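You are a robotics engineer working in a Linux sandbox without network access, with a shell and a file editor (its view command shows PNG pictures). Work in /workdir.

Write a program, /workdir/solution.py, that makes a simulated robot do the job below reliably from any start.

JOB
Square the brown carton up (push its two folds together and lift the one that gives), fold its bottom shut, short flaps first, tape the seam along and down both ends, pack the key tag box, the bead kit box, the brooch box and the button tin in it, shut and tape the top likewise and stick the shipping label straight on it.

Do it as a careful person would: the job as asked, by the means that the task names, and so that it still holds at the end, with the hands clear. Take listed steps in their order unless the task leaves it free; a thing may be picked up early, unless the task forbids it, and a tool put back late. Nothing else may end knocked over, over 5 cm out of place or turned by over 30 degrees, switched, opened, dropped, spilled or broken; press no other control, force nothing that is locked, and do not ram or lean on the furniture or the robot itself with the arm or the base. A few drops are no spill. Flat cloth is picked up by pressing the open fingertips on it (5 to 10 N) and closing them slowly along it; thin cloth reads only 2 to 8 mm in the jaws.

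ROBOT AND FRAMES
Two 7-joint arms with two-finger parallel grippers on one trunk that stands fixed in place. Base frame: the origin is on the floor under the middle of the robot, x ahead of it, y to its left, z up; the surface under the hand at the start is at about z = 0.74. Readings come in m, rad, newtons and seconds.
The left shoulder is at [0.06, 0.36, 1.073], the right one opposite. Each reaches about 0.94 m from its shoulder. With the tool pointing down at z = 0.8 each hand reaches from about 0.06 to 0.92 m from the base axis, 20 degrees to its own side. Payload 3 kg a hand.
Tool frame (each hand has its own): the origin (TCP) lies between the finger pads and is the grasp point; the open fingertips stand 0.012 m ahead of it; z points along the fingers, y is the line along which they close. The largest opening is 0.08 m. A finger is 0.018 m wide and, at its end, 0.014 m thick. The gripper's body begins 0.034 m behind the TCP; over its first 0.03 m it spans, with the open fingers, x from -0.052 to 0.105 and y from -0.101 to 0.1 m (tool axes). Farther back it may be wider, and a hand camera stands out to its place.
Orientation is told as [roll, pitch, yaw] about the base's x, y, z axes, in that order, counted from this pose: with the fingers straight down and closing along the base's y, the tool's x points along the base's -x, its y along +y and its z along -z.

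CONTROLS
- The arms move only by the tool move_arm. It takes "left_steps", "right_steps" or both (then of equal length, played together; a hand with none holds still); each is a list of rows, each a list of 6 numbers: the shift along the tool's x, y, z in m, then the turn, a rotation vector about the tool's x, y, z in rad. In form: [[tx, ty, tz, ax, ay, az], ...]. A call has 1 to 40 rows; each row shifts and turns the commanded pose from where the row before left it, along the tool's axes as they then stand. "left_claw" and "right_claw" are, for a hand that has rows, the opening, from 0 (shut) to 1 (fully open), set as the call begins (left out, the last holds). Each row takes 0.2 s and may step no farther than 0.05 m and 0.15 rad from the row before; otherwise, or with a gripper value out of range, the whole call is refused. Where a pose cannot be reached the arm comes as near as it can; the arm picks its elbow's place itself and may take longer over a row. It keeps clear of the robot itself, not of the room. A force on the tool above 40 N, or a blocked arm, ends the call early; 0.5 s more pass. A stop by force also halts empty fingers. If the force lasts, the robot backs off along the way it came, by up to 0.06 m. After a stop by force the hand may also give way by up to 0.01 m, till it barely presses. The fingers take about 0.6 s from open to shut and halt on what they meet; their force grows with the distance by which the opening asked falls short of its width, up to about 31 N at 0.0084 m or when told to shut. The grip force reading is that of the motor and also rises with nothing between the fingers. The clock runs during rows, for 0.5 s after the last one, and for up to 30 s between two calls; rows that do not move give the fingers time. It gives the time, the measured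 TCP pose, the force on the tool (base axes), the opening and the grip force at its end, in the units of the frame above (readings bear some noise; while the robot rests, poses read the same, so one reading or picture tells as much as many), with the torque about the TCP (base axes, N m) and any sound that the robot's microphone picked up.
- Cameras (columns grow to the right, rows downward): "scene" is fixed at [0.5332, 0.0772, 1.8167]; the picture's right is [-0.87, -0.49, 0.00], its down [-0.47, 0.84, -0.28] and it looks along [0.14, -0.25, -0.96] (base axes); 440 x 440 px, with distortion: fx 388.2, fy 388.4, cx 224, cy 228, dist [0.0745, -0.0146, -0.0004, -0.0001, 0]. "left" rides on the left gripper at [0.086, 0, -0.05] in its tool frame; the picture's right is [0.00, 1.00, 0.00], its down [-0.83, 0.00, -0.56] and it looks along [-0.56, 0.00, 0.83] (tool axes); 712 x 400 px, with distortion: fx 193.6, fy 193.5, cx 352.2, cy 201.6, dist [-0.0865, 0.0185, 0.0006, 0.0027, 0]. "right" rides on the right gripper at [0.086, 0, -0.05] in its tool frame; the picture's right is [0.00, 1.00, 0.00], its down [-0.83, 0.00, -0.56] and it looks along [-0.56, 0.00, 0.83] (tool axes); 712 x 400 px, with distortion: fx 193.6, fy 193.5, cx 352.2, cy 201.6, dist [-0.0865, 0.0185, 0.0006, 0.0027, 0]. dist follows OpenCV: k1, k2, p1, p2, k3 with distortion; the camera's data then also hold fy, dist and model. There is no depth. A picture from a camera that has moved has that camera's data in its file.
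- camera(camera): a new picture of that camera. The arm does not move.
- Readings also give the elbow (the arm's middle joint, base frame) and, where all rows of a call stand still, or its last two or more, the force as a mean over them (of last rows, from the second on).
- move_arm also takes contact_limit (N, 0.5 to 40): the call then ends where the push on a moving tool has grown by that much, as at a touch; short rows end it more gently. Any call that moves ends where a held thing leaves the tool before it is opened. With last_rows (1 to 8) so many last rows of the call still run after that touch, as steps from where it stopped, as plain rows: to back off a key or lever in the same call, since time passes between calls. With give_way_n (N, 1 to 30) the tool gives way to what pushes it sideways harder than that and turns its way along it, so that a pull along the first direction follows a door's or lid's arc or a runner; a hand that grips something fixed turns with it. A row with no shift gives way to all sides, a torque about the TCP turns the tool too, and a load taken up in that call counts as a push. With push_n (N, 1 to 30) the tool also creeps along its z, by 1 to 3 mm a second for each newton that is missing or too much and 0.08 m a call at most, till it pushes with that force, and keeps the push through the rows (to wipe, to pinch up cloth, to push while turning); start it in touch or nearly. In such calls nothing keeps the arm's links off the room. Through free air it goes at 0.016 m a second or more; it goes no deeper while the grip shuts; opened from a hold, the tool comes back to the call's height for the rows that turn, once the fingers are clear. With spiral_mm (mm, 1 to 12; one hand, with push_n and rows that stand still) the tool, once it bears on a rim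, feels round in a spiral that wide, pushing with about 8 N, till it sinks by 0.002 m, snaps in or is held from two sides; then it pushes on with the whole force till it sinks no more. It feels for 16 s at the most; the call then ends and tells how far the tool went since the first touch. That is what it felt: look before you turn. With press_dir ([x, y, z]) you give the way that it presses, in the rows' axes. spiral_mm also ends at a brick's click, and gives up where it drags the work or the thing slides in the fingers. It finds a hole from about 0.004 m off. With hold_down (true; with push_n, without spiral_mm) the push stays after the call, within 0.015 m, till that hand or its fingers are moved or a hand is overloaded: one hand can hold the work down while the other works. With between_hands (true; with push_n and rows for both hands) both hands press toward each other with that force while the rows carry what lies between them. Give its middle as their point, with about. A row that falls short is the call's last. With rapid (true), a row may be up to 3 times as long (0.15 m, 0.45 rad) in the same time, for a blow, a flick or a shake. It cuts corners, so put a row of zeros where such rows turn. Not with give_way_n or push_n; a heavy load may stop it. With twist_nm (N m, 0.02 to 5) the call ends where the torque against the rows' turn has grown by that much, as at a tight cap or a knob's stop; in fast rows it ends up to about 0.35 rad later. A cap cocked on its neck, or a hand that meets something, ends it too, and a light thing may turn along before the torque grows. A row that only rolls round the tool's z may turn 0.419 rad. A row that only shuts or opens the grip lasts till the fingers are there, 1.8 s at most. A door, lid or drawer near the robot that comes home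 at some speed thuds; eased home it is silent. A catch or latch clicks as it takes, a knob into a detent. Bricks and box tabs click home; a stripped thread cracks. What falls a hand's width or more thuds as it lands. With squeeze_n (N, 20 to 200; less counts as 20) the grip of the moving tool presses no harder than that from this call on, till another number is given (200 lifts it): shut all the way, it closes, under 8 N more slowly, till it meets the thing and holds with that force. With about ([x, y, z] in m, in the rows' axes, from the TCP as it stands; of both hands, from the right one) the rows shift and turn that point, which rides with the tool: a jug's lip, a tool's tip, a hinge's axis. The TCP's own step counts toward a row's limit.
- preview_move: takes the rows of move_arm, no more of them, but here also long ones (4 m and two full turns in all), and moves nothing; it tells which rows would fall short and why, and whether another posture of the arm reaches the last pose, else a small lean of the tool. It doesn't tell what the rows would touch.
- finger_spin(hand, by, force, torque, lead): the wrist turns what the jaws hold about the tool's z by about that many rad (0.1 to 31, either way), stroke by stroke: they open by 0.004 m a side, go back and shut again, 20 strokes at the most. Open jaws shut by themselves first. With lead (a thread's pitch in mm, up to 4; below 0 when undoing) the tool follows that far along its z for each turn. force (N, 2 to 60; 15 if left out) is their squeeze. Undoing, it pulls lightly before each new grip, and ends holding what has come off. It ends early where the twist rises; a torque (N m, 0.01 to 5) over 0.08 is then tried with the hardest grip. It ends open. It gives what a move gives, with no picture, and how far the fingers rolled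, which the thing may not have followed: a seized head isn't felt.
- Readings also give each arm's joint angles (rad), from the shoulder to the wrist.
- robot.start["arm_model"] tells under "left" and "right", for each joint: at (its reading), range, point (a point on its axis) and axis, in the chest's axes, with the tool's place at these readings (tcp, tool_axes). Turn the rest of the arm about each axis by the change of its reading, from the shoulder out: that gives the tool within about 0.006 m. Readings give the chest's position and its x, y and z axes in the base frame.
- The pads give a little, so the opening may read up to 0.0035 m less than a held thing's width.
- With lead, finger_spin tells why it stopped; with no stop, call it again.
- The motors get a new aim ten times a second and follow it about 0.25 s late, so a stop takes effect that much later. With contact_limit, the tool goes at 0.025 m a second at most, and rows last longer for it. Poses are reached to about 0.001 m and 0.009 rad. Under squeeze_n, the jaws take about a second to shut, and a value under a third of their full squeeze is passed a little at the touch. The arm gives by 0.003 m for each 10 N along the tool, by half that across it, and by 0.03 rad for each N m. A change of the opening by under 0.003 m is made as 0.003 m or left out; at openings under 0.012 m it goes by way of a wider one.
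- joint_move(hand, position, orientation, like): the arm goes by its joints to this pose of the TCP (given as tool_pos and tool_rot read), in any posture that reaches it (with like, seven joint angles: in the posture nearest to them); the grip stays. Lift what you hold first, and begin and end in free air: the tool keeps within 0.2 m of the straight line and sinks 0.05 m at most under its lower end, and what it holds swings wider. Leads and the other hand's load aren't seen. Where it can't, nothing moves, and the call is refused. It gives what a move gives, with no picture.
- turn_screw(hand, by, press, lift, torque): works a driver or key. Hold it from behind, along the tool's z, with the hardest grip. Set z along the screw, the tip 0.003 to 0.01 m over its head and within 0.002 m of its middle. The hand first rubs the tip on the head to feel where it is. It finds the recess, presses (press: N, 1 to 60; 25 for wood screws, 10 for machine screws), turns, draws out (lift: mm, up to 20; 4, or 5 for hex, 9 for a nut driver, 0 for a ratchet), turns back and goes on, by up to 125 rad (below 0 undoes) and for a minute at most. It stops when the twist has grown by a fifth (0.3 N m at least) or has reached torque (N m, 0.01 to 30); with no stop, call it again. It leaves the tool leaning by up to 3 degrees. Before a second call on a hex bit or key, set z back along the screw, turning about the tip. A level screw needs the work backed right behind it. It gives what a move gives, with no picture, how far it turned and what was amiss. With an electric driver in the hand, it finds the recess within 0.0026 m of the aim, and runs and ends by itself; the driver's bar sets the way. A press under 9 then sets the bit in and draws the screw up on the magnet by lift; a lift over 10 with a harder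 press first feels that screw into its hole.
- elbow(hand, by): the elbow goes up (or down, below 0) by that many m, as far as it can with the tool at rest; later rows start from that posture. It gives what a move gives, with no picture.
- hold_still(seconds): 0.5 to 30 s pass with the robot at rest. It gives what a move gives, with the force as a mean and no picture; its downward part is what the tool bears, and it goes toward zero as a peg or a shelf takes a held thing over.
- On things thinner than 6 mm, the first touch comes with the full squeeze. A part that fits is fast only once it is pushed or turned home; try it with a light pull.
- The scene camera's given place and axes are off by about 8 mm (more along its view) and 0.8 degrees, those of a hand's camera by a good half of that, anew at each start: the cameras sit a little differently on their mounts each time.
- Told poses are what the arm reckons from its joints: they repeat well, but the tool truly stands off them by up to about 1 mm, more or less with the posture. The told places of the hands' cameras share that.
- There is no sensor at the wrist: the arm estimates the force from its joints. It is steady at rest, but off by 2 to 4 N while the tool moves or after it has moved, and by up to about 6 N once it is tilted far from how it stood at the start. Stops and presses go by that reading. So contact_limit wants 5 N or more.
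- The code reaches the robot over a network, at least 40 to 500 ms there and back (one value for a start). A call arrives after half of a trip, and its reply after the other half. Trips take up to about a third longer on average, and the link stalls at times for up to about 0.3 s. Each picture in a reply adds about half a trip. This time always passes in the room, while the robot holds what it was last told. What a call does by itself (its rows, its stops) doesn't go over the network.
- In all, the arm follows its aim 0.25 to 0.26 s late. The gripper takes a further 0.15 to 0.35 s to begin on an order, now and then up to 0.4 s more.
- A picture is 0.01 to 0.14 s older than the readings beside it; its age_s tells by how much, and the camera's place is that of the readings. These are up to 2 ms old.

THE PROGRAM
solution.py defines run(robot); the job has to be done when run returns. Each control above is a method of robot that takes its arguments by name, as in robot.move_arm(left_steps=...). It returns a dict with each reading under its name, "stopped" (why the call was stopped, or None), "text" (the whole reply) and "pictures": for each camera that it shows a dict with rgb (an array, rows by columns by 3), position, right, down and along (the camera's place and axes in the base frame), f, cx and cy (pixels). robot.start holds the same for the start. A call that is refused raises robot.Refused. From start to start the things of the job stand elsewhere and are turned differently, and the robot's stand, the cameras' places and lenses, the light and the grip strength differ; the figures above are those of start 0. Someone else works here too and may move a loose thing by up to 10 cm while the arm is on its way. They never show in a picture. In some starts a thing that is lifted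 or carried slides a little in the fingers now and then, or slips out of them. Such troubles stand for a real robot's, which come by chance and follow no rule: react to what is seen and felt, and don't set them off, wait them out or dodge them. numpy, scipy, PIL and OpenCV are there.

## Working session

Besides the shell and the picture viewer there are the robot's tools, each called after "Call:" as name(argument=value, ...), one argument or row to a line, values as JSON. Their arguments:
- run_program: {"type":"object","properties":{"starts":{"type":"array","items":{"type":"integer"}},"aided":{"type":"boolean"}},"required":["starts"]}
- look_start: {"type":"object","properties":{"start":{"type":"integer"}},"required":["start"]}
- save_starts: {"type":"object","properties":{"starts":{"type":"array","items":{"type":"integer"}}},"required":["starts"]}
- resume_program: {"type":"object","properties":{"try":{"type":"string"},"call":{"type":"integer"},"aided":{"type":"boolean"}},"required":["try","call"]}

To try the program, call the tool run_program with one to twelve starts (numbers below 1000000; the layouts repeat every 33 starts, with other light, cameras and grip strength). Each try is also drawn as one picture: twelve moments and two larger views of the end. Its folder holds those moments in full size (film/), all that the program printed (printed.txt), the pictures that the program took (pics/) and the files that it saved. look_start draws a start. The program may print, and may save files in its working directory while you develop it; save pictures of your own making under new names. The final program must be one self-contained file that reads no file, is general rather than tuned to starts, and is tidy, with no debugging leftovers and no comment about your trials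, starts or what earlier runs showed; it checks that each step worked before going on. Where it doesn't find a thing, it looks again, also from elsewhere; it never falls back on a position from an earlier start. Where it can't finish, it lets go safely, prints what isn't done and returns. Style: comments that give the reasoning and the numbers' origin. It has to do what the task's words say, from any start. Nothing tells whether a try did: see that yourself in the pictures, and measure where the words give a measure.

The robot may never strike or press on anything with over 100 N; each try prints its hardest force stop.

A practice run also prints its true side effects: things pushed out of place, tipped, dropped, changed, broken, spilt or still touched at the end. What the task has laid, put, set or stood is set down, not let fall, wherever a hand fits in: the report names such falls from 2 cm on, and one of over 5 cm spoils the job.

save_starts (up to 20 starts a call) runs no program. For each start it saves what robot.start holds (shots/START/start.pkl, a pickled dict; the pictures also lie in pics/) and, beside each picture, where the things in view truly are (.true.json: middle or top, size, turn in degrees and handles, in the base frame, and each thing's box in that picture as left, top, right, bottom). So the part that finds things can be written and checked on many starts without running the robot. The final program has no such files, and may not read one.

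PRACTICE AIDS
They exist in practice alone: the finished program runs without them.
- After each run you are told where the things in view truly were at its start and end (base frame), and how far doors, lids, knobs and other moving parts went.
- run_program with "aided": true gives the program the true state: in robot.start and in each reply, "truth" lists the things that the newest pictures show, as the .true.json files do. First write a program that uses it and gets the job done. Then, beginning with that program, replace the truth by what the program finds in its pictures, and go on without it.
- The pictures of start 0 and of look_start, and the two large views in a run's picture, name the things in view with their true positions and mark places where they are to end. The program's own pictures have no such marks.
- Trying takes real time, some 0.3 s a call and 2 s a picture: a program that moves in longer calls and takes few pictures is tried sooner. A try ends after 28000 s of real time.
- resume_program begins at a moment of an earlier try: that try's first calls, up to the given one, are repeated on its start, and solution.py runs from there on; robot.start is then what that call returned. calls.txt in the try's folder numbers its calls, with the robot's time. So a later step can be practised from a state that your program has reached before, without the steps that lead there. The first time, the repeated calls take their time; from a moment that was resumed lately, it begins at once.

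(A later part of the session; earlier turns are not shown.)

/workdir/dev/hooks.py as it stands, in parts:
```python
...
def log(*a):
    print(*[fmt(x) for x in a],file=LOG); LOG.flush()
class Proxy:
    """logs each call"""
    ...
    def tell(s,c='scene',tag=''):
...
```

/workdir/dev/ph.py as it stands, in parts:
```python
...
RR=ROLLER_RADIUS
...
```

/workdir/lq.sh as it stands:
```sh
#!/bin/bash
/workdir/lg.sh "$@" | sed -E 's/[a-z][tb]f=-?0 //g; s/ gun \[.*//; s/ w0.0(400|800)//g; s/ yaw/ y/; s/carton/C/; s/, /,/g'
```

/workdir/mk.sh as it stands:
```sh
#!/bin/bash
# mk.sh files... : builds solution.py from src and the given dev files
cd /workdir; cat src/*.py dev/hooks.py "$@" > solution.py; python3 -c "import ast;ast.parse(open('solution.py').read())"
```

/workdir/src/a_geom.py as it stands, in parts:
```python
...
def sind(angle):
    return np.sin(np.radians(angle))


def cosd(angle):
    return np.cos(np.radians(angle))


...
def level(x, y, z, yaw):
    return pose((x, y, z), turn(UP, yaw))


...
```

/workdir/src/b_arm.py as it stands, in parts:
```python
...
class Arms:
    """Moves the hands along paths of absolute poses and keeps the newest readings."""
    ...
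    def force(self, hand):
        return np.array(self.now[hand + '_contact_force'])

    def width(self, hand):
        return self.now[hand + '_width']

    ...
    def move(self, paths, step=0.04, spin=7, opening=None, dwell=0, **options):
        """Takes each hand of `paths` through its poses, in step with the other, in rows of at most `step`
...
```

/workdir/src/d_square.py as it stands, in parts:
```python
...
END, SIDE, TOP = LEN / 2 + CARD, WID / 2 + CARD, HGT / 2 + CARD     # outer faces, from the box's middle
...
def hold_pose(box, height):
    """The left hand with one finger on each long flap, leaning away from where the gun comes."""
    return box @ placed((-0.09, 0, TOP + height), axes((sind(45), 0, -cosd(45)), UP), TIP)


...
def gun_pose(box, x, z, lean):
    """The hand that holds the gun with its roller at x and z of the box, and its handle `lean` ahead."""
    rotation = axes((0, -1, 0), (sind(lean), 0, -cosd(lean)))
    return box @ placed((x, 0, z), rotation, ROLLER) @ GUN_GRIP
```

```bash
cd /workdir && ls runs | tail -5 && ls runs/071_start15 runs/071_start15/pics | head -60 && cat v.py lg.sh && cat runs/071_start15/log.txt | tail -12
```

```text
067_start15
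068_start15
069_start15
070_start15
071_start15
runs/071_start15:
calls.txt
film
film.png
log.txt
pics
printed.txt
solution.py

runs/071_start15/pics:
110_scene.json
110_scene.png
112_scene.json
112_scene.png
115_right.json
115_right.png
125_scene.json
125_scene.png
127_scene.json
127_scene.png
137_scene.json
137_scene.png
141_scene.json
141_scene.png
143_scene.json
143_scene.png
145_right.json
145_right.png
146_left.json
146_left.png
import sys, numpy as np
from PIL import Image, ImageDraw
# usage: v.py out cols scale file[:x0,y0,x1,y1][:r180] ...
out,cols,scale=sys.argv[1],int(sys.argv[2]),float(sys.argv[3])
ims=[]
for f in sys.argv[4:]:
    p=f.split(':'); im=Image.open(p[0]).convert('RGB')
    for q in p[1:]:
        if q[0]=='r': im=im.rotate(int(q[1:]),expand=True)
        else: im=im.crop(tuple(map(int,q.split(','))))
    im=im.resize((int(im.width*scale),int(im.height*scale)),Image.LANCZOS)
    ImageDraw.Draw(im).text((3,3),p[0].split('/')[-1],fill='yellow')
    ims.append(im)
w=max(i.width for i in ims);h=max(i.height for i in ims)
o=Image.new('RGB',(w*cols,h*((len(ims)+cols-1)//cols)))
for k,i in enumerate(ims): o.paste(i,(w*(k%cols),h*(k//cols)))
o.save(out)
#!/bin/bash
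# lg.sh [start] [grep pattern] [width]
N=$(ls /workdir/runs | sort | tail -1 | cut -d_ -f1)
for R in /workdir/runs/${N}_start${1:-*}; do echo "== $R"; grep -E "${2:-.}" $R/log.txt | cut -c1-${3:-190}; done; date
#107 t193  R [0.807 -0.453 1.078] F[3.5 -0.6 -0.4] w0.0221 
#108 t194  R [0.833 -0.46 1.079] F[2.1 -1.3 -0.2] w0.0221 
  TRUTH#109  bbf=45 bw=92 fbf=44 lbf=88 ltf=-0 lw=88 rbf=88 rw=88 carton [0.568, -0.246, 0.866] yaw -51.0 tilt 90 gun [0.819, -0.443, 1.04] yaw 129.0 tilt 90
#110 t200  L [0.573 -0.128 1.1] F[-0.2 1.7 -1.8] w0.0600 
#111 t201  L [0.572 -0.128 1.004] F[-0.6 -0.1 -2.1] w0.0800 
#112 t204  L [0.572 -0.127 0.937] F[0.5 0.4 10] w0.0800 
  TRUTH#113  bbf=84 bw=92 fbf=84 ftf=1 lbf=90 ltf=-0 lw=88 rbf=90 carton [0.568, -0.245, 0.866] yaw -51.0 tilt 90 gun [0.819, -0.443, 1.04] yaw 129.0 tilt 89
#114 t205  L [0.572 -0.128 0.934] F[-0.7 0.4 13.4] w0.0798 
  TRUTH#115  bbf=90 bw=92 fbf=90 ftf=1 lbf=90 ltf=-0 lw=88 rbf=90 carton [0.568, -0.245, 0.866] yaw -51.0 tilt 90 gun [0.819, -0.443, 1.04] yaw 129.0 tilt 89
#116 t207  R [0.821 -0.444 0.944] F[2.1 -0.9 1] w0.0221 
  TRUTH#117  bbf=90 bw=92 fbf=90 ftf=1 lbf=90 ltf=-0 lw=88 rbf=90 carton [0.568, -0.245, 0.866] yaw -51.0 tilt 90 gun [0.807, -0.426, 0.906] yaw 129.0 tilt 89
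  TRUTH#118  bbf=90 bw=92 fbf=90 ftf=1 lbf=90 lw=88 rbf=90 rw=88 carton [0.568, -0.245, 0.866] yaw -51.0 tilt 90 gun [0.807, -0.426, 0.906] yaw 129.0 tilt 89
```

```bash
cd /workdir && python3 v.py tmp/a.png 2 1.0 runs/071_start15/pics/145_right.png runs/071_start15/pics/146_left.png runs/071_start15/pics/143_scene.png runs/071_start15/pics/115_right.png
```

```text
(no output)
```

View /workdir/tmp/a.png

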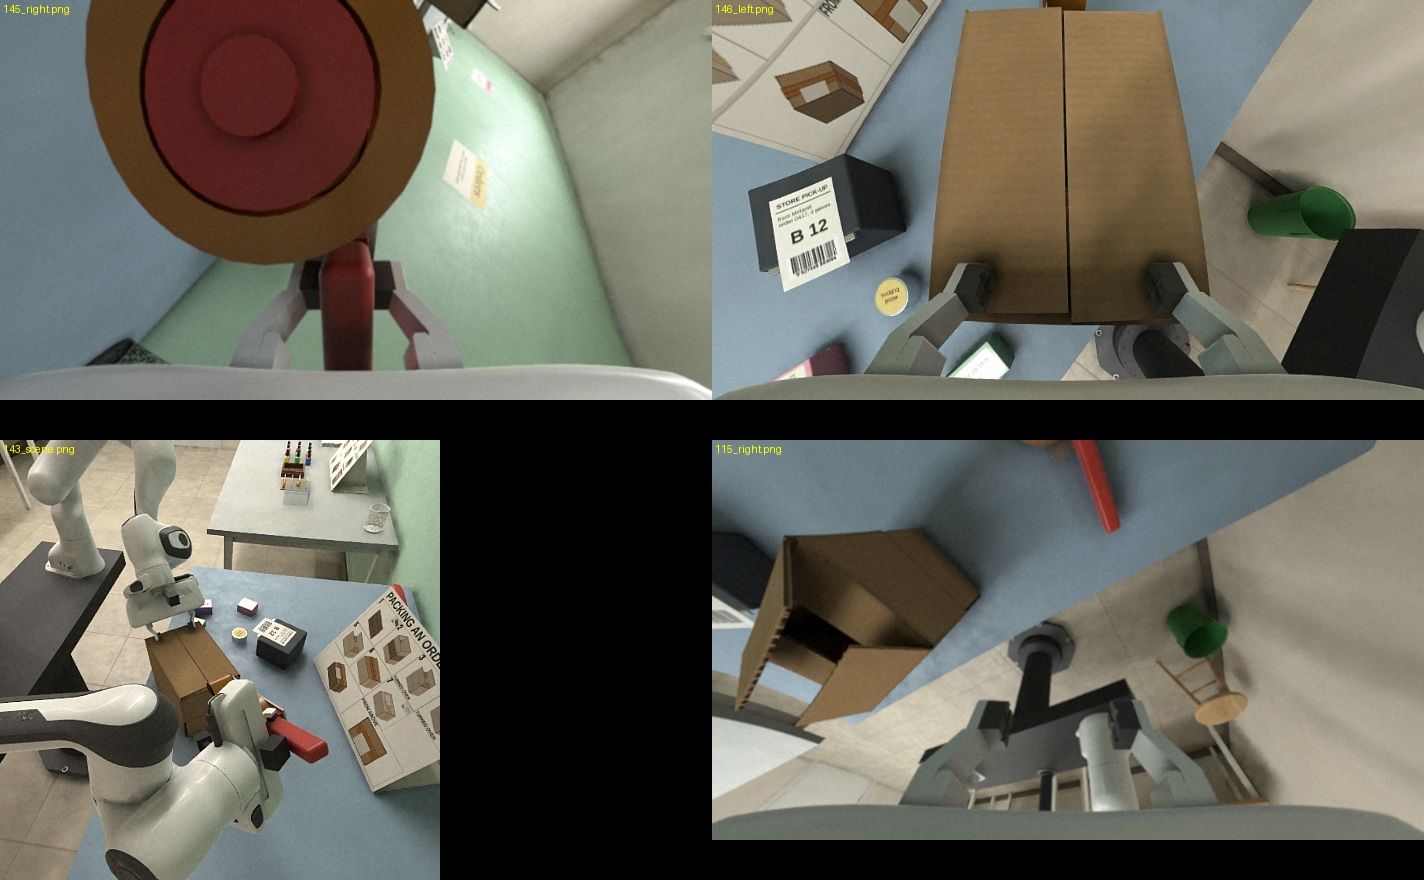

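```bash
cd /workdir && cat > dev/x7.py <<'EOF'
def run(robot):
    r=Proxy(robot,118); b=Arms(r)
    B=level(0.629,-0.1995,0.866,-52); b.aim['left']=hold_pose(B,-0.007)
    g=lambda x,z,l:gun_pose(B,x,z,l)
    d=0.055; l0=-54
    for p in (-0.004,0.0,0.002,0.004,0.006):
        b.move({'right':g(END+RR-p,TOP-d,l0)},step=0.004,dwell=2); log('p',p)
    r.tell('left')
    p=0.005
    for z in (0.04,0.02,0.0):
        b.move({'right':g(END+RR-p,TOP-z,l0)},step=0.004,dwell=2)
    r.tell('left')
    for a in (30,60,90):
        b.move({'right':g(END+(RR-p)*cosd(a),TOP+(RR-p)*sind(a),l0+(-20-l0)*a/90)},step=0.004,spin=3,dwell=2)
    r.tell('left')
    b.move({'right':g(END-0.04,TOP+RR-p,-10)},step=0.006,spin=3,dwell=2)
    b.move({'right':g(0.02,TOP+RR-p,-10)},step=0.008,spin=3,dwell=2); r.tell('left')
    b.move({'right':g(-0.03,TOP+RR-p,-10)},step=0.008,spin=3,dwell=2); r.tell('left')
    for l in (-40,-50,-56,-60,-64):
        b.move({'right':g(-0.03,TOP+RR-p,l)},step=0.008,spin=3,dwell=2); log('l',l)
    r.tell('left')
    b.move({'right':g(0.0,TOP+0.08,-64)},step=0.01); r.tell('left')
    b.move({'left':hold_pose(B,0.07)},step=0.01); r.tell('left');r.tell()
EOF
./mk.sh dev/ph.py dev/x7.py
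```

```text
(no output)
```

Call:
resume_program(
  try="071_start15",
  call=118,
  aided=true,
)

```text
start 15: the program crashed; ended at 243 s after 21 calls; force stops 1, the hardest at 42 N; side effects: order carton back bottom is still touched; order carton front bottom is still touched; order tape gun is still touched; picture: runs/072_start15/film.png
truly, at the start (base frame, m): brown carton middle [0.623, -0.202, 0.742], turned -93.0 degrees; key tag box middle [0.573, 0.063, 0.754], turned 80.0 degrees; brown carton inside top [0.578, -0.2, 0.818], turned -93.0 degrees; bead kit box middle [0.567, 0.178, 0.757], turned 12.0 degrees; brooch box middle [0.735, 0.208, 0.756], turned -22.0 degrees; button tin middle [0.725, 0.06, 0.754], turned 59.0 degrees; shipping label middle [0.835, 0.037, 0.815], turned -117.0 degrees; brown carton left wall middle [0.624, -0.167, 0.748], turned to 2.0 degrees (shut 90.0, open 0.0); brown carton left bottom flap middle [0.539, -0.163, 0.748], turned to 0.0 degrees (shut 90.0, open 0.0); brown carton front bottom flap middle [0.534, -0.198, 0.742], turned to 0.0 degrees (shut 90.0, open 0.0); brown carton back wall middle [0.616, -0.351, 0.751], turned to 178.0 degrees (shut 90.0, open 0.0); brown carton left top flap middle [0.709, -0.17, 0.748], turned to 0.0 degrees (shut 90.0, open 0.0); brown carton front top flap middle [0.711, -0.205, 0.742], turned to 0.0 degrees (shut 90.0, open 0.0); brown carton back bottom flap middle [0.527, -0.347, 0.751], turned to 0.0 degrees (shut 90.0, open 0.0); brown carton back top flap middle [0.705, -0.355, 0.751], turned to 0.0 degrees (shut 90.0, open 0.0); brown carton right wall middle [0.614, -0.387, 0.744], turned to 2.0 degrees (shut 90.0, open 0.0)
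truly, at the end (base frame, m): brown carton middle [0.568, -0.244, 0.866], turned -51.0 degrees; key tag box middle [0.573, 0.063, 0.754], turned 80.0 degrees; brown carton inside top [0.628, -0.196, 0.911], turned -51.0 degrees; bead kit box middle [0.567, 0.178, 0.757], turned 12.0 degrees; brooch box middle [0.735, 0.208, 0.756], turned -22.0 degrees; button tin middle [0.725, 0.06, 0.754], turned 59.0 degrees; shipping label middle [0.835, 0.037, 0.815], turned -117.0 degrees; brown carton left bottom flap middle [0.582, -0.141, 0.912], turned to 91.7 degrees (shut 90.0, open 0.0); red tape gun middle [0.698, -0.288, 1.004], turned 129.0 degrees; brown carton left wall middle [0.559, -0.111, 0.866], turned to 88.0 degrees (shut 90.0, open 0.0); brown carton front bottom flap middle [0.598, -0.22, 0.917], turned to 90.4 degrees (shut 90.0, open 0.0); brown carton back bottom flap middle [0.661, -0.175, 0.917], turned to 90.4 degrees (shut 90.0, open 0.0); brown carton back wall middle [0.691, -0.151, 0.866], turned to 92.0 degrees (shut 90.0, open 0.0); brown carton right bottom flap middle [0.677, -0.254, 0.912], turned to 91.6 degrees (shut 90.0, open 0.0); brown carton right wall middle [0.7, -0.284, 0.866], turned to 88.0 degrees (shut 90.0, open 0.0); brown carton front top flap middle [0.569, -0.244, 0.778], turned to 0.6 degrees (shut 90.0, open 0.0)
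truly, parts that move: brown carton left wall turns from 90 (shut) to 0 (open) degrees: 2 at the start, 2 to 88.1 on the way, 88 at the end; brown carton left bottom flap turns from 90 (shut) to 0 (open) degrees: 0 at the start, 0 to 92.1 on the way, 91.7 at the end; brown carton front bottom flap turns from 90 (shut) to 0 (open) degrees: 0 at the start, 0 to 90.4 on the way, 90.4 at the end; brown carton back wall turns from 90 (shut) to 0 (open) degrees: 178 at the start, 91.9 to 178 on the way, 92 at the end; brown carton left top flap turns from 90 (shut) to 0 (open) degrees: 0 at the start, 0 to 0 on the way, -0 at the end; brown carton front top flap turns from 90 (shut) to 0 (open) degrees: 0 at the start, 0 to 1.7 on the way, 0.6 at the end; brown carton back bottom flap turns from 90 (shut) to 0 (open) degrees: 0 at the start, 0 to 90.5 on the way, 90.4 at the end; brown carton back top flap turns from 90 (shut) to 0 (open) degrees: 0 at the start, 0 to 0 on the way, 0 at the end
Traceback (most recent call last):
  File "solution.py", line 590, in run
    b.move({'right':g(-0.03,TOP+RR-p,l)},step=0.008,spin=3,dwell=2); log('l',l)
    ~~~~~~^^^^^^^^^^^^^^^^^^^^^^^^^^^^^^^^^^^^^^^^^^^^^^^^^^^^^^^^^
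  File "solution.py", line 277, in move
    raise Trouble(stopped)
<run_path>.Trouble: stopped in row 5 (right hand): the force on the tool passed its limit at 42 N (the readings are from after the stop); the commanded pose is now the measured one
```

```bash
cd /workdir && ./lq.sh; ls runs/072_start15/pics
```

```text
== /workdir/runs/072_start15
#119 t209  R [0.811 -0.433 0.944] F[2.5 -1.6 -0.2] w0.0221 
p -0.004
#120 t210  R [0.809 -0.43 0.945] F[4.5 -2.3 -0.1] w0.0221 
p 0
#121 t212  R [0.808 -0.429 0.944] F[5.1 -4.6 -0.2] w0.0221 
p 0.002
#122 t213  R [0.807 -0.429 0.946] F[7 -6.5 0.6] w0.0221 
p 0.004
#123 t214  R [0.806 -0.429 0.945] F[7.8 -7.1 0.8] w0.0221 
p 0.006
  TRUTH#124  bbf=90 bw=92 fbf=90 ftf=1 lbf=90 lw=88 rbf=90 C [0.568,-0.245,0.867] y -51.0 tilt 90
#125 t216  R [0.806 -0.428 0.959] F[7.1 -6.3 0.9] w0.0221 >> heard: rip
#126 t218  R [0.807 -0.428 0.98] F[5.7 -5.6 -0.8] w0.0221 >> heard: rip
#127 t220  R [0.807 -0.428 0.999] F[6.6 -4.1 -1] w0.0221 >> heard: rip
  TRUTH#128  bbf=90 bw=92 fbf=90 ftf=1 lbf=90 lw=88 rbf=90 C [0.568,-0.245,0.867] y -51.0 tilt 90
#129 t223  R [0.794 -0.41 1.034] F[3.1 -1.3 1.2] w0.0221 >> heard: rip
#130 t226  R [0.777 -0.389 1.064] F[4 -4 1.2] w0.0221 
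#131 t229  R [0.758 -0.364 1.088] F[4.7 -6 4.6] w0.0221 
  TRUTH#132  bbf=90 bw=92 fbf=90 ftf=1 lbf=90 lw=88 rbf=90 C [0.568,-0.245,0.866] y -51.0 tilt 90
#133 t233  R [0.716 -0.313 1.11] F[6.9 -9.2 26.1] w0.0250 
#134 t235  R [0.682 -0.266 1.1] F[2.1 -1 0.6] w0.0221 
  TRUTH#135  bbf=90 bw=92 fbf=90 ftf=1 lbf=92 lw=88 rbf=92 C [0.568,-0.245,0.866] y -51.0 tilt 90
#136 t238  R [0.651 -0.227 1.101] F[-0.2 -1.1 0.5] w0.0221 >> heard: snap
  TRUTH#137  bbf=90 bw=92 fbf=90 ftf=1 lbf=92 lw=88 rbf=92 C [0.568,-0.245,0.866] y -51.0 tilt 90
#138 t241  R [0.698 -0.288 1.045] F[1.9 0.2 5.2] w0.0219 >> heard: rip
l -40
#139 t243  R [0.707 -0.3 1.042] F[3 -1.4 7.1] w0.0221 >> stopped in row 5 (right hand): the force on the tool passed its limit at 42 N (the readings are from after the stop); the commanded p
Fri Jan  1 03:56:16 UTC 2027
148_left.json
148_left.png
154_left.json
154_left.png
159_left.json
159_left.png
164_left.json
164_left.png
167_left.json
167_left.png
169_left.json
169_left.png
```

```bash
cd /workdir && P=runs/072_start15/pics; python3 v.py tmp/a.png 2 1.0 $P/148_left.png $P/154_left.png $P/159_left.png $P/164_left.png $P/167_left.png $P/169_left.png; ls runs/072_start15/film
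```

```text
00_151s.png
01_161s.png
02_170s.png
03_170s.png
04_179s.png
05_193s.png
06_204s.png
07_216s.png
08_229s.png
09_229s.png
10_241s.png
11_243s.png
```

View /workdir/tmp/a.png

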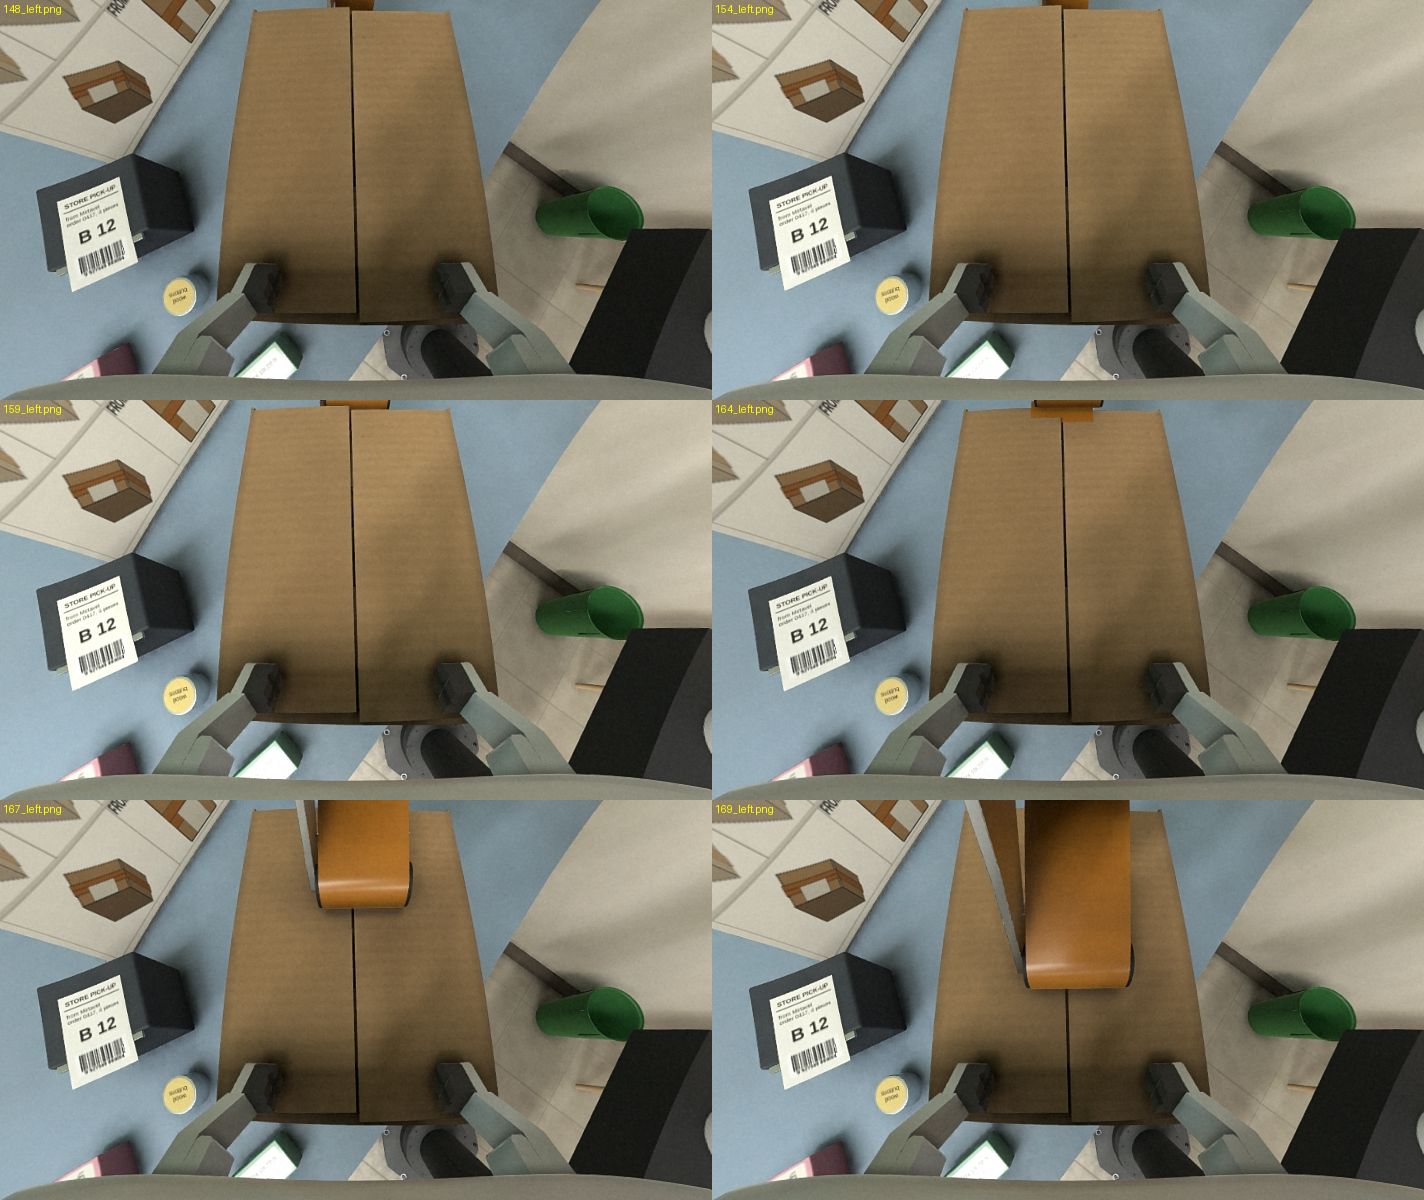

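```bash
cd /workdir && grep -l snap runs/*/*.txt; for f in $(grep -l snap runs/*/log.txt runs/*/printed.txt 2>/dev/null); do echo == $f; grep -B4 -A1 snap $f | cut -c1-200 | head -40; done
```

```text
runs/033_start4/log.txt
runs/041_start4/log.txt
runs/072_start15/log.txt
== runs/033_start4/log.txt
[1.538, -1.339, -1.269, 2.848, 1.936, -0.117, -0.927]
#15 t396 R [0.395, -0.153, 1.0249] err [-0.1, 0.5, 0.5] 0.6 F [-1.0, 1.2, -4.2] T [0.01, 0.04, -0.28] w 0.0221 25.0
  TRUTH#16  babo=89 bawa=90 brown carton [0.625, -0.077, 0.866] yaw -179.0 tilt 90 frbo=90 frto=0 lebo=90 red tape gun [0.443, -0.154, 0.996] yaw -5.0 tilt 87 ribo=90 riwa=90
#17 t398 R [0.4191, -0.1527, 1.0379] err [0.1, 0.8, 0.8] 0.4 F [-4.1, 1.5, -2.1] T [-0.18, 0.17, -0.29] w 0.0221 25.0
   >> heard: snap
  TRUTH#18  babo=89 bawa=90 brown carton [0.629, -0.078, 0.866] yaw -178.0 tilt 90 frbo=90 frto=0 lebo=90 lewa=90 red tape gun [0.462, -0.154, 1.002] yaw -7.0 tilt 87 ribo=90 riwa=90
== runs/041_start4/log.txt
lean 34
#6 t407 R [0.4302, -0.1543, 1.0672] err [-0.3, -0.8, 1.0] 0.7 F [-2.7, 0.8, -3.7] T [-0.1, 0.09, -0.28] w 0.0231 25.0
lean 30
#7 t408 R [0.4429, -0.1537, 1.0708] err [-0.5, -0.2, 0.4] 0.4 F [-3.1, 0.0, -4.5] T [-0.1, 0.48, -0.25] w 0.0231 24.7
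   >> heard: snap
lean 26
== runs/072_start15/log.txt
  TRUTH#132  bbf=90 bw=92 fbf=90 ftf=1 lbf=90 ltf=-0 lw=88 rbf=90 carton [0.568, -0.245, 0.866] yaw -51.0 tilt 90 gun [0.76, -0.367, 1.043] yaw 129.0 tilt 90
#133 t233  R [0.716 -0.313 1.11] F[6.9 -9.2 26.1] w0.0250 
#134 t235  R [0.682 -0.266 1.1] F[2.1 -1 0.6] w0.0221 
  TRUTH#135  bbf=90 bw=92 fbf=90 ftf=1 lbf=92 ltf=-0 lw=88 rbf=92 carton [0.568, -0.245, 0.866] yaw -51.0 tilt 90 gun [0.689, -0.275, 1.061] yaw 137.0 tilt 88
#136 t238  R [0.651 -0.227 1.101] F[-0.2 -1.1 0.5] w0.0221 >> heard: snap
  TRUTH#137  bbf=90 bw=92 fbf=90 ftf=1 lbf=92 ltf=-0 lw=88 rbf=92 carton [0.568, -0.245, 0.866] yaw -51.0 tilt 90 gun [0.657, -0.236, 1.061] yaw 137.0 tilt 88
```

View /workdir/runs/072_start15/film/11_243s.png

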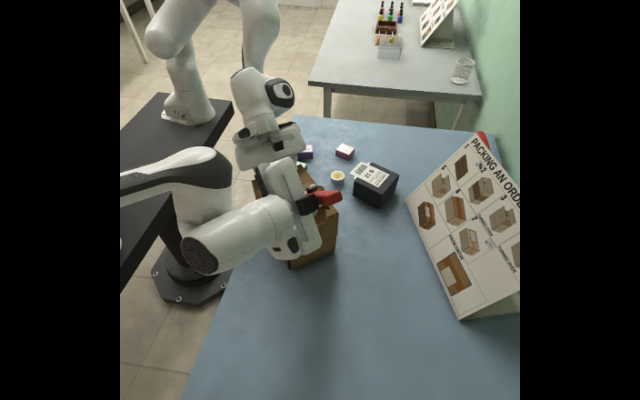

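```bash
cd /workdir && for n in 029 030 031 032 033 034 035 036 037 038 039 040 041 042; do d=$(ls -d runs/${n}_* | head -1); echo "== $d $(grep -c rip $d/log.txt 2>/dev/null) rips; $(ls $d/pics | grep -c png) pics"; done; cat dev/e16.py dev/e17.py dev/e18.py dev/e19.py dev/e20.py dev/e21.py| cut -c1-220; ls tmp
```

```text
== runs/029_start4 0 rips; 0 pics
== runs/030_start4 0 rips; 12 pics
== runs/031_start4 1 rips; 13 pics
== runs/032_start4 6 rips; 12 pics
== runs/033_start4 0 rips; 11 pics
== runs/034_start4 1 rips; 4 pics
== runs/035_start4 0 rips; 0 pics
== runs/036_start4 0 rips; 3 pics
== runs/037_start12 0 rips; 3 pics
== runs/038_start4 0 rips; 11 pics
== runs/039_start4 0 rips; 8 pics
== runs/040_start4 0 rips; 2 pics
== runs/041_start4 0 rips; 2 pics
== runs/042_start20 0 rips; 3 pics
def run(robot):
    b=Arms(robot)
    B=pose((0.62,-0.17,0.866),np.eye(3))
    def both(sp,back=0): return flap_grip(B,1,90,sp,back=back),flap_grip(B,-1,90,sp,back=back)
    b.move(**pairs([both(22)]),step=0.01)
    b.move(**pairs([both(22)]),claw={'left':0.04,'right':0.04},dwell=4)
    b.move(**pairs([both(22,0.08)]))
    b.move(left=pose((0.5,0.2,1.1),R0),right=shifted(b.aim['right'],vec(0,-0.05,0.05))); b.tell()
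    B,th=true_box(b); log(B[:3,3],B[:3,0],th)
    for e in (1,-1):
        b.move(right=shifted(edge_push(B,e,0),UP*0.05),claw={'right':0}); fix_posture(b,'right'); log(b.joints('right'))
        b.move(right=edge_push(B,e,0),step=0.01); b.tell()
        for seg in (range(5,31,5),range(35,61,5)):
            b.move(right=[edge_push(B,e,a) for a in seg],step=0.01); b.tell()
        b.move(right=[short_push(B,e,a,r=np.interp(a,(65,90,135),(0.06,0.045,0.036)),lean=20,y=0.008) for a in range(65,91,5)],step=0.01); b.tell()
        b.move(right=[short_push(B,e,a,r=np.interp(a,(65,90,135),(0.06,0.045,0.036)),lean=20,y=0.008) for a in range(95,136,5)],step=0.01); b.tell()
        b.move(right=shifted(b.aim['right'],UP*0.13),step=0.015); b.tell()
        B,th=true_box(b); log(B[:3,3],B[:3,0],th)
    def lp(a,s): return long_push(B,s,a,r=np.interp(a,(0,90),(0.055,0.04)),tilt=60)
    P=[lp(-15,s) for s in (1,-1)]
    b.move(left=shifted(P[0],vec(0,0.04,0.08)),right=shifted(P[1],vec(0,-0.04,0.08)),claw={'left':0.08,'right':0.08})
    log(b.joints('left'),b.joints('right'))
    b.move(left=shifted(P[0],vec(0,0.02,0.0)),right=shifted(P[1],vec(0,-0.02,0.0))); b.tell()
    for seg in (range(-15,1,5),range(5,21,5),range(25,46,5),range(50,81,5),(85,90),(95,)):
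        b.move(**pairs([[lp(a,s) for s in (1,-1)] for a in seg]),step=0.012); b.tell()
    b.move(left=shifted(b.aim['left'],vec(0,0.05,0.1)),right=shifted(b.aim['right'],vec(0,-0.05,0.1)),step=0.015); b.tell()
    b.tell('right')
def run(robot):
    b=Arms(robot); b.tell()
    B,th=true_box(b); log(B[:3,3],B[:3,0],th)
    def sp(e,a): return short_push(B,e,a,r=0.036,lean=20,y=0.008)
    for e,holds in ((-1,(0,0,10,30)),(1,(30,))):
        for hold in holds:
            b.move(right=shifted(sp(e,55),UP*0.05)); fix_posture(b,'right')
            b.move(right=[sp(e,a) for a in range(55,141,5)],step=0.01)
            if hold: b.wait(hold)
            b.tell('scene','held %d'%hold)
            b.move(right=[sp(e,a) for a in range(135,54,-10)],step=0.01)
            b.move(right=shifted(b.aim['right'],UP*0.1)); b.tell('scene','free')
    B,th=true_box(b); log(B[:3,3],B[:3,0],th)
    def lp(a,s): return long_push(B,s,a,r=0.045,tilt=60)
    P=[lp(-15,s) for s in (1,-1)]
    b.move(left=shifted(P[0],vec(0,0.04,0.08)),right=shifted(P[1],vec(0,-0.04,0.08)),claw={'left':0.08,'right':0.08})
    b.move(left=shifted(P[0],vec(0,0.02,0.0)),right=shifted(P[1],vec(0,-0.02,0.0))); b.tell()
    for seg in (range(-15,1,5),range(5,21,5),(25,30),range(35,46,5),range(50,81,5),(85,90),(95,)):
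        b.move(**pairs([[lp(a,s) for s in (1,-1)] for a in seg]),step=0.012); b.tell()
    b.move(left=shifted(b.aim['left'],vec(0,0.05,0.1)),right=shifted(b.aim['right'],vec(0,-0.05,0.1)),step=0.015); b.tell()
    b.tell('right')
def run(robot):
    b=Arms(robot); b.tell()
    B,th=true_box(b); log(B[:3,3],B[:3,0],th)
    def lp(a,s): return long_push(B,s,a,r=0.045,tilt=np.interp(a,(40,65),(60,40)))
    for seg in (range(45,81,5),(85,90),(95,),(100,)):
        b.move(**pairs([[lp(a,s) for s in (1,-1)] for a in seg]),step=0.012); b.tell()
    b.move(**pairs([[lp(a,s) for s in (1,-1)] for a in range(90,39,-10)]),step=0.012)
    b.move(left=shifted(b.aim['left'],vec(0,0.05,0.1)),right=shifted(b.aim['right'],vec(0,-0.05,0.1)),step=0.015); b.tell()
    b.tell('right')
def run(robot):
    b=Arms(robot)
    b.move(right=pose((0.55,-0.45,1.05),R0),left=pose((0.5,0.15,1.1),R0))
    b.move(left=pose((0.45,0.1,1.1),Rz(-100)@R0)); b.tell(); b.tell('right')
    B,th=true_box(b); log(B[:3,3],B[:3,0],th)
    t=b.truth['red tape gun']
    G=pose((*t['centre'][:2],TABLE+0.029),Rz(t['yaw'])); H=GUN_GRIP
    b.move(right=shifted(G@H,UP*0.08),claw={'right':0.05})
    b.move(right=G@H,step=0.015)
    b.grip('right',0.0)
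    b.move(right=shifted(G@H,UP*0.2),step=0.02); b.tell(); log(b.truth['red tape gun'])
    b.move(left=[pose((0.45,0.0,1.1),Rz(-170)@R0),hold_both(B,-0.06,0.08)],claw={'left':0.08}); log(b.joints('left'))
    b.move(left=hold_both(B,-0.06,-0.001),step=0.008); b.tell('left')
    b.move(right=[gun_at(B,END+0.05,0.05,30,y=-0.15),gun_at(B,END+0.04,0.03,0)],step=0.03); log(b.joints('right'))
    b.move(right=gun_at(B,END+RR+0.005,TOP-0.06,0),step=0.02); b.tell('left')
    b.move(right=gun_at(B,END+RR-0.003,TOP-0.06,0),step=0.003); b.tell('left')
    b.move(right=gun_at(B,END+RR-0.003,TOP-0.03,0),step=0.005); b.tell('left')
    b.move(right=gun_at(B,END+RR-0.003,TOP,0),step=0.005); b.tell('left')
    b.move(right=[gun_at(B,END+(RR-0.003)*cosd(a),TOP+(RR-0.003)*sind(a),a/9) for a in range(10,91,10)],step=0.005); b.tell('left')
    b.move(right=gun_at(B,END-0.04,TOP+RR-0.003,15),step=0.005); b.tell('left')
    b.move(right=gun_at(B,END-0.07,TOP+RR-0.003,15),step=0.005); b.tell('left'); b.tell('scene'); b.tell('right')
def run(robot):
    b=Arms(robot); b.strict=False
    b.tell(); 
    B=pose((0.6145,-0.152,0.866))
    b.move(right=gun_at(B,END-0.09,TOP+RR-0.003,20),step=0.005); b.tell('left')
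    b.move(left=shifted(b.aim['left'],UP*0.03),step=0.005); b.tell('left')
    # watch from the left side
    b.move(left=[shifted(b.aim['left'],vec(-0.08,0.1,0.08)),pose((0.50,0.04,1.0),axes((0.3,-0.8,-0.5),(0,0,1)))]); b.tell('left'); log(b.joints('left'))
    for x,l in ((0.0,25),(-0.04,35),(-0.08,45),(-END,55)):
        b.move(right=gun_at(B,x,TOP+RR-0.003,l),step=0.005,spin=2); b.tell('left'); log(b.joints('right'))
    b.move(right=[gun_at(B,-END-(RR-0.002)*sind(a),TOP+(RR-0.002)*cosd(a),55+a/9) for a in range(10,91,10)],step=0.005); b.tell('left')
    b.move(right=gun_at(B,-END-RR+0.002,TOP-0.03,65),step=0.005); b.tell('left'); log(b.joints('right'))
    b.move(right=gun_at(B,-END-RR+0.002,TOP-0.06,65),step=0.005); b.tell('left'); b.tell('scene')
def run(robot):
    b=Arms(robot); b.strict=False
    B=pose((0.6215,-0.1535,0.866))
    b.move(right=gun_at(B,-END-RR-0.005,TOP+0.003,50),step=0.01,spin=3)
    b.jump('left',pose((0.55,0.1,1.05),Rz(-90)@R0),like=(0,0.3,0,1.8,0,1.2,-1.5))
    b.move(left=pose((0.76,0.04,0.99),Rz(-140)@R0)); b.tell('left')
    b.move(left=pose((0.6,0.1,1.05),Rz(-90)@R0))
    b.move(left=hold_side(B,-0.02,0.04),claw={'left':0.06}); log(b.joints('left'))
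    b.move(left=hold_side(B,-0.02,-0.005),step=0.008); b.tell('left')
    b.move(right=gun_at(B,-END-RR+0.004,TOP-0.005,50),step=0.005); b.tell('left')
    b.move(right=gun_at(B,-END-RR+0.004,TOP-0.03,50),step=0.005); b.tell('left'); log(b.joints('right'))
    b.move(right=gun_at(B,-END-RR+0.004,TOP-0.06,50),step=0.005); b.tell('left'); log(b.joints('right'))
    for l in (42,34,26):
        b.move(right=gun_at(B,-END-RR+0.002,TOP-0.06,l),spin=1.5); b.tell('left')
    b.move(right=gun_at(B,-END-RR-0.02,TOP-0.06,26),step=0.004); b.tell('left')
    b.move(right=gun_at(B,-END-RR-0.04,TOP-0.06,26),step=0.004); b.tell('left'); b.tell('scene')
a.png
b.png
k1.py
k2.py
log.txt
m.png
m2.png
o.png
s1.py
s2.py
s3.py
s4.py
s5.py
t1.py
t2.pyls: cannot access 'runs/029_start4/pics': No such file or directory
ls: cannot access 'runs/035_start4/pics': No such file or directory
```

```bash
cd /workdir && for n in 031 032 033 034 041; do d=$(ls -d runs/${n}_* | head -1); echo "== $d"; grep -vE "TRUTH|^\[" $d/log.txt | cut -c1-140 | sed -E 's/ err \[[^]]*\] [0-9.]+//; s/ T \[[^]]*\]//' | tail -32; done; cat dev/e22.py; ls runs/033_start4/pics/*.png runs/041_start4/pics/*.png runs/034_start4/pics/*.png
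```

```text
== runs/031_start4
#1 t303 L [0.4999, 0.1498, 1.1006] F [0.0, -0.3, -0.7] w 0.0799 0.1
#1 t303 R [0.5495, -0.4499, 1.0514] F [0.0, 0.7, -1.0] w 0.0799 0.1
#2 t307 L [0.4496, 0.0994, 1.1007] F [0.2, -0.8, -0.6] w 0.0799 0.1
#5 t309 R [0.5504, -0.5995, 0.8511] F [-1.1, 1.2, -0.1] w 0.05 0.0
#6 t311 R [0.5501, -0.5998, 0.7718] F [-2.0, 1.0, 3.4] w 0.05 0.1
#7 t313 R [0.5497, -0.5999, 0.771] F [-0.4, 0.3, -0.5] w 0.0221 24.9
#8 t315 R [0.5492, -0.5983, 0.9702] F [-0.9, 0.8, -5.2] w 0.0221 25.0
{'name': 'red tape gun', 'centre': [0.596, -0.572, 0.968], 'size': [0.307, 0.125, 0.058], 'yaw': 10.0, 'tilt': 1, 'foot_top_z': [0.937, 0.99
#10 t320 L [0.5588, -0.1531, 1.0155] F [-1.4, 0.8, -0.3] w 0.0799 0.0
#11 t323 L [0.5586, -0.1544, 0.9413] F [1.1, -0.9, 9.8] w 0.0799 0.0
#13 t329 R [0.8055, -0.1444, 1.0862] F [-2.4, 1.5, -3.3] w 0.0221 25.0
#14 t330 R [0.7822, -0.1452, 1.0508] F [-1.4, 0.5, -3.9] w 0.0221 24.7
#16 t331 R [0.775, -0.1459, 1.0515] F [1.1, 1.3, -4.0] w 0.0221 25.0
#18 t333 R [0.7749, -0.1459, 1.0812] F [2.4, 0.4, -3.8] w 0.0221 24.8
#20 t335 R [0.775, -0.146, 1.1109] F [1.6, 0.4, -3.7] w 0.0221 24.8
#22 t338 R [0.7332, -0.1478, 1.1238] F [3.2, 1.8, -4.7] w 0.0221 24.7
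#24 t341 R [0.6772, -0.1499, 1.1231] F [5.8, 1.9, -3.6] w 0.0258 25.0
#26 t343 R [0.6452, -0.1502, 1.1244] F [-0.5, 1.6, 2.7] w 0.0258 25.2
   >> heard: rip
== runs/032_start4
#2 t346 R [0.604, -0.1526, 1.12] F [1.0, 0.9, 2.7] w 0.0252 24.3
   >> heard: rip
#4 t348 L [0.5589, -0.1539, 0.9653] F [-0.6, 1.9, 0.1] w 0.0799 0.0
#6 t354 L [0.4988, 0.0378, 0.999] F [-2.4, -0.2, 2.8] w 0.0799 0.0
   >> heard: rip
#8 t356 R [0.5637, -0.152, 1.1166] F [0.1, 1.2, 2.4] w 0.0235 25.4
   >> heard: rip, rip
#10 t360 R [0.4917, -0.1518, 1.1052] F [-1.7, 0.8, 3.0] w 0.0228 25.3
   >> heard: rip, rip
#12 t364 R [0.4231, -0.1524, 1.0887] F [-1.1, 1.8, 0.6] w 0.0224 24.9
   >> heard: rip, rip, rip
#14 t367 R [0.3627, -0.1506, 1.0645] F [-1.6, 0.8, -3.2] w 0.0221 24.9
   >> heard: rip
#16 t371 R [0.3348, -0.1515, 1.0389] F [-0.3, 1.0, -3.8] w 0.0221 25.1
   !! SHORT right [1.278, -1.222, -0.986, 3.032, 1.983, 0.11, -0.927] [0.3348, -0.1515, 1.0389] [0.3321, -0.152, 1.0011] 2.4203
#18 t372 R [0.3348, -0.1515, 1.0389] F [-0.2, 1.0, -3.8] w 0.0221 25.1
   !! SHORT right [1.278, -1.222, -0.986, 3.032, 1.983, 0.11, -0.927] [0.3348, -0.1515, 1.0389] [0.3321, -0.152, 0.9711] 2.3856
#20 t373 R [0.3348, -0.1515, 1.0389] F [-0.3, 0.9, -3.9] w 0.0221 24.7
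== runs/033_start4
#1 t373 R [0.3662, -0.154, 1.0719] F [-0.9, 0.2, -5.2] w 0.0221 24.3
#2 t377 jump left [0.5499, 0.0998, 1.0499] [0.283, 0.04, 0.208, 2.077, -0.009, 1.021, -1.075] None
#3 t379 L [0.7604, 0.0398, 0.9907] F [-0.5, -0.2, -1.2] w 0.0799 0.1
#5 t382 L [0.5997, 0.0998, 1.0494] F [-0.1, -1.3, -0.9] w 0.0799 0.0
#6 t388 L [0.6017, -0.0908, 0.9742] F [-2.7, 0.0, 2.8] w 0.0598 0.1
#7 t390 L [0.6021, -0.0912, 0.9327] F [-3.0, -1.5, 9.7] w 0.0598 0.0
#9 t391 R [0.3743, -0.1532, 1.0637] F [-4.0, 1.4, -4.1] w 0.0221 25.1
#11 t392 R [0.3745, -0.1531, 1.0381] F [-3.3, 2.4, -3.8] w 0.0221 25.2
#13 t394 R [0.3753, -0.1529, 1.0083] F [-2.5, 2.1, -2.8] w 0.0221 25.1
#15 t396 R [0.395, -0.153, 1.0249] F [-1.0, 1.2, -4.2] w 0.0221 25.0
#17 t398 R [0.4191, -0.1527, 1.0379] F [-4.1, 1.5, -2.1] w 0.0221 25.0
   >> heard: snap
#19 t400 R [0.4439, -0.1526, 1.0474] F [-4.9, 1.6, -0.8] w 0.0221 24.5
#21 t402 R [0.4226, -0.1533, 1.0471] F [-0.6, 1.4, -2.4] w 0.0221 24.7
#23 t403 R [0.4033, -0.1529, 1.0465] F [-0.8, 0.6, -2.1] w 0.0221 25.6
== runs/034_start4
#1 t390 L [0.6031, -0.0909, 0.9324] F [-2.6, -0.6, 27.6] w 0.0598 0.1
#2 t392 R [0.3684, -0.1525, 1.0517] F [-4.8, 2.6, -2.5] w 0.0221 25.2
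#3 t393 R [0.3704, -0.1527, 1.0515] F [-5.6, 1.9, -2.9] w 0.0224 24.7
   >> heard: rip
#4 t393 R [0.3723, -0.1528, 1.0513] F [-5.8, 1.2, -2.7] w 0.0228 25.4
#5 t394 R [0.3744, -0.1525, 1.0512] F [-5.5, 0.9, -2.6] w 0.0228 25.5
#6 t395 R [0.3748, -0.1521, 1.0431] F [-5.0, 1.1, -3.2] w 0.0231 25.0
#7 t396 R [0.375, -0.1525, 1.0334] F [-4.0, 0.6, -2.9] w 0.0231 24.7
#8 t397 R [0.3747, -0.1524, 1.0235] F [-3.6, 1.0, -2.2] w 0.0231 24.4
#9 t398 R [0.375, -0.1523, 1.014] F [-4.0, 0.8, -2.7] w 0.0231 25.0
#10 t399 R [0.375, -0.1524, 1.0034] F [-4.2, 0.9, -3.2] w 0.0231 25.6
#12 t400 R [0.3847, -0.1531, 1.0118] F [0.3, -1.4, -5.1] w 0.0235 25.3
#13 t401 R [0.3908, -0.1527, 1.0189] F [-3.6, 1.9, -2.0] w 0.0231 24.5
#14 t402 R [0.3977, -0.1529, 1.0254] F [-9.2, 1.8, 0.9] w 0.0231 25.0
#15 t403 R [0.4063, -0.1525, 1.0309] F [-12.3, 0.6, 2.7] w 0.0231 25.1
#16 t404 R [0.4136, -0.1527, 1.0364] F [-14.8, 1.1, 6.2] w 0.0235 25.2
#17 t405 R [0.4232, -0.1525, 1.042] F [-15.0, 0.9, 8.6] w 0.0241 25.5
#18 t408 R [0.3783, -0.1533, 1.0379] F [0.4, 1.2, -4.5] w 0.0235 25.0
#20 t409 L [0.601, -0.0904, 1.0311] F [-2.7, -1.9, 1.6] w 0.0598 0.0
   !! SHORT right [1.539, -1.333, -1.292, 2.44, 2.866, -0.574, -1.62] [0.403, -0.2278, 1.0845] [0.4422, -0.3535, 1.1609] 12.5028
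#21 t411 R [0.403, -0.2278, 1.0845] F [-0.8, 1.2, -4.2] w 0.0231 24.8
#22 t415 L [0.4195, -0.0598, 0.9773] F [0.6, 0.5, -0.4] w 0.0598 0.0
== runs/041_start4
#1 t401 R [0.3617, -0.1538, 1.0277] F [-0.9, 0.8, -4.0] w 0.0231 24.3
#2 t402 R [0.3832, -0.1534, 1.0402] F [-1.3, 1.7, -3.2] w 0.0231 25.2
lean 46
#3 t403 R [0.3939, -0.154, 1.0486] F [-0.7, 0.9, -3.4] w 0.0231 24.7
lean 42
#4 t404 R [0.4057, -0.1534, 1.0556] F [-2.4, 1.3, -4.0] w 0.0231 25.4
lean 38
#5 t405 R [0.4177, -0.1536, 1.0613] F [-1.5, 0.8, -3.9] w 0.0231 25.5
lean 34
#6 t407 R [0.4302, -0.1543, 1.0672] F [-2.7, 0.8, -3.7] w 0.0231 25.0
lean 30
#7 t408 R [0.4429, -0.1537, 1.0708] F [-3.1, 0.0, -4.5] w 0.0231 24.7
   >> heard: snap
lean 26
#8 t409 R [0.4554, -0.1538, 1.0749] F [-4.7, 0.2, -2.8] w 0.0231 24.4
lean 22
#9 t410 R [0.4681, -0.1539, 1.0782] F [-6.4, 1.1, 1.6] w 0.0231 25.0
lean 18
#11 t413 R [0.4299, -0.1541, 1.0773] F [0.6, 0.9, -3.9] w 0.0224 24.8
def run(robot):
    b=Arms(robot); b.strict=False
    B=pose((0.6215,-0.1535,0.866))
    b.move(left=hold_side(B,-0.02,-0.011),step=0.003)
    for d in (0.004,0.006,0.008,0.010):
        b.move(right=gun_at(B,-END-RR+d,TOP-0.012,52),step=0.005)
    for z in (0.02,0.03,0.04,0.05,0.06):
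        b.move(right=gun_at(B,-END-RR+0.010,TOP-z,52),step=0.005)
    b.tell('left')
    for l in (48,45,42,39,36,33):
        b.move(right=gun_at(B,-END-RR+0.008,TOP-0.06,l),spin=1.5)
    b.move(right=gun_at(B,-END-RR-0.02,TOP-0.05,40),step=0.004); b.tell('left')
    b.move(left=hold_side(B,-0.02,0.1))
    b.move(right=gun_at(B,-END-RR-0.02,TOP+0.05,20,y=-0.2))
    b.move(left=pose((0.42,-0.06,0.98),axes((0.4,-0.2,-0.8),(-1,0,0)))); b.tell('left'); b.tell('scene')
runs/033_start4/pics/269_left.png
runs/033_start4/pics/273_left.png
runs/033_start4/pics/275_left.png
runs/033_start4/pics/277_left.png
runs/033_start4/pics/279_left.png
runs/033_start4/pics/281_left.png
runs/033_start4/pics/283_left.png
runs/033_start4/pics/286_left.png
runs/033_start4/pics/288_left.png
runs/033_start4/pics/290_left.png
runs/033_start4/pics/291_scene.png
runs/034_start4/pics/285_left.png
runs/034_start4/pics/294_left.png
runs/034_start4/pics/298_left.png
runs/034_start4/pics/299_scene.png
runs/041_start4/pics/297_left.png
runs/041_start4/pics/299_left.png
```

```bash
cd /workdir && cat > dev/x7.py <<'EOF'
def run(robot):
    r=Proxy(robot,118); b=Arms(r)
    B=level(0.629,-0.1995,0.866,-52); b.aim['left']=hold_pose(B,-0.007)
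    f0=b.force('right')
    def go(x,z,l,**k):
        b.move({'right':gun_pose(B,x,z,l)},step=0.005,spin=3,**k)
        F=B[:3,:3].T@(b.force('right')-f0); t=b.now['text']
        log('@ x%.3f z%.3f l%.0f'%(x-END,z-TOP,l),np.round(F,1),'w%.1f'%(b.width('right')*1000),t[t.find('heard'):].split('\n')[0] if 'heard' in t else '')
    l0=-54; d=0.075
    go(END+RR+0.01,TOP-d,l0); f0=b.force('right')
    for p in (0.002,0.004): go(END+RR-p,TOP-d,l0)
    for z in np.arange(0.07,0.003,-0.005): go(END+RR-p,TOP-z,l0)
    for a,p in ((0,0.003),(20,0.002),(45,0.001),(70,0.0),(90,0.0)):
        go(END+(RR-p)*cosd(a),TOP+(RR-p)*sind(a),l0+(-20-l0)*a/90)
    go(END-0.005,TOP+RR-0.001,-15)
    go(END-0.01,TOP+RR-0.003,-10)
    for x in np.arange(END-0.02,-0.03,-0.01): go(x,TOP+RR-0.003,-10)
    r.tell('left')
    for z in np.arange(0.02,0.2,0.01):
        go(x,TOP+RR+z,-10)
        if 'snap' in b.now['text']: break
    r.tell('left')
    b.move({'right':gun_pose(B,END+0.1,TOP+0.1,-10)})
    b.move({'left':hold_pose(B,0.07)},step=0.01); r.tell('left');r.tell()
EOF
./mk.sh dev/ph.py dev/x7.py
```

```text
(no output)
```

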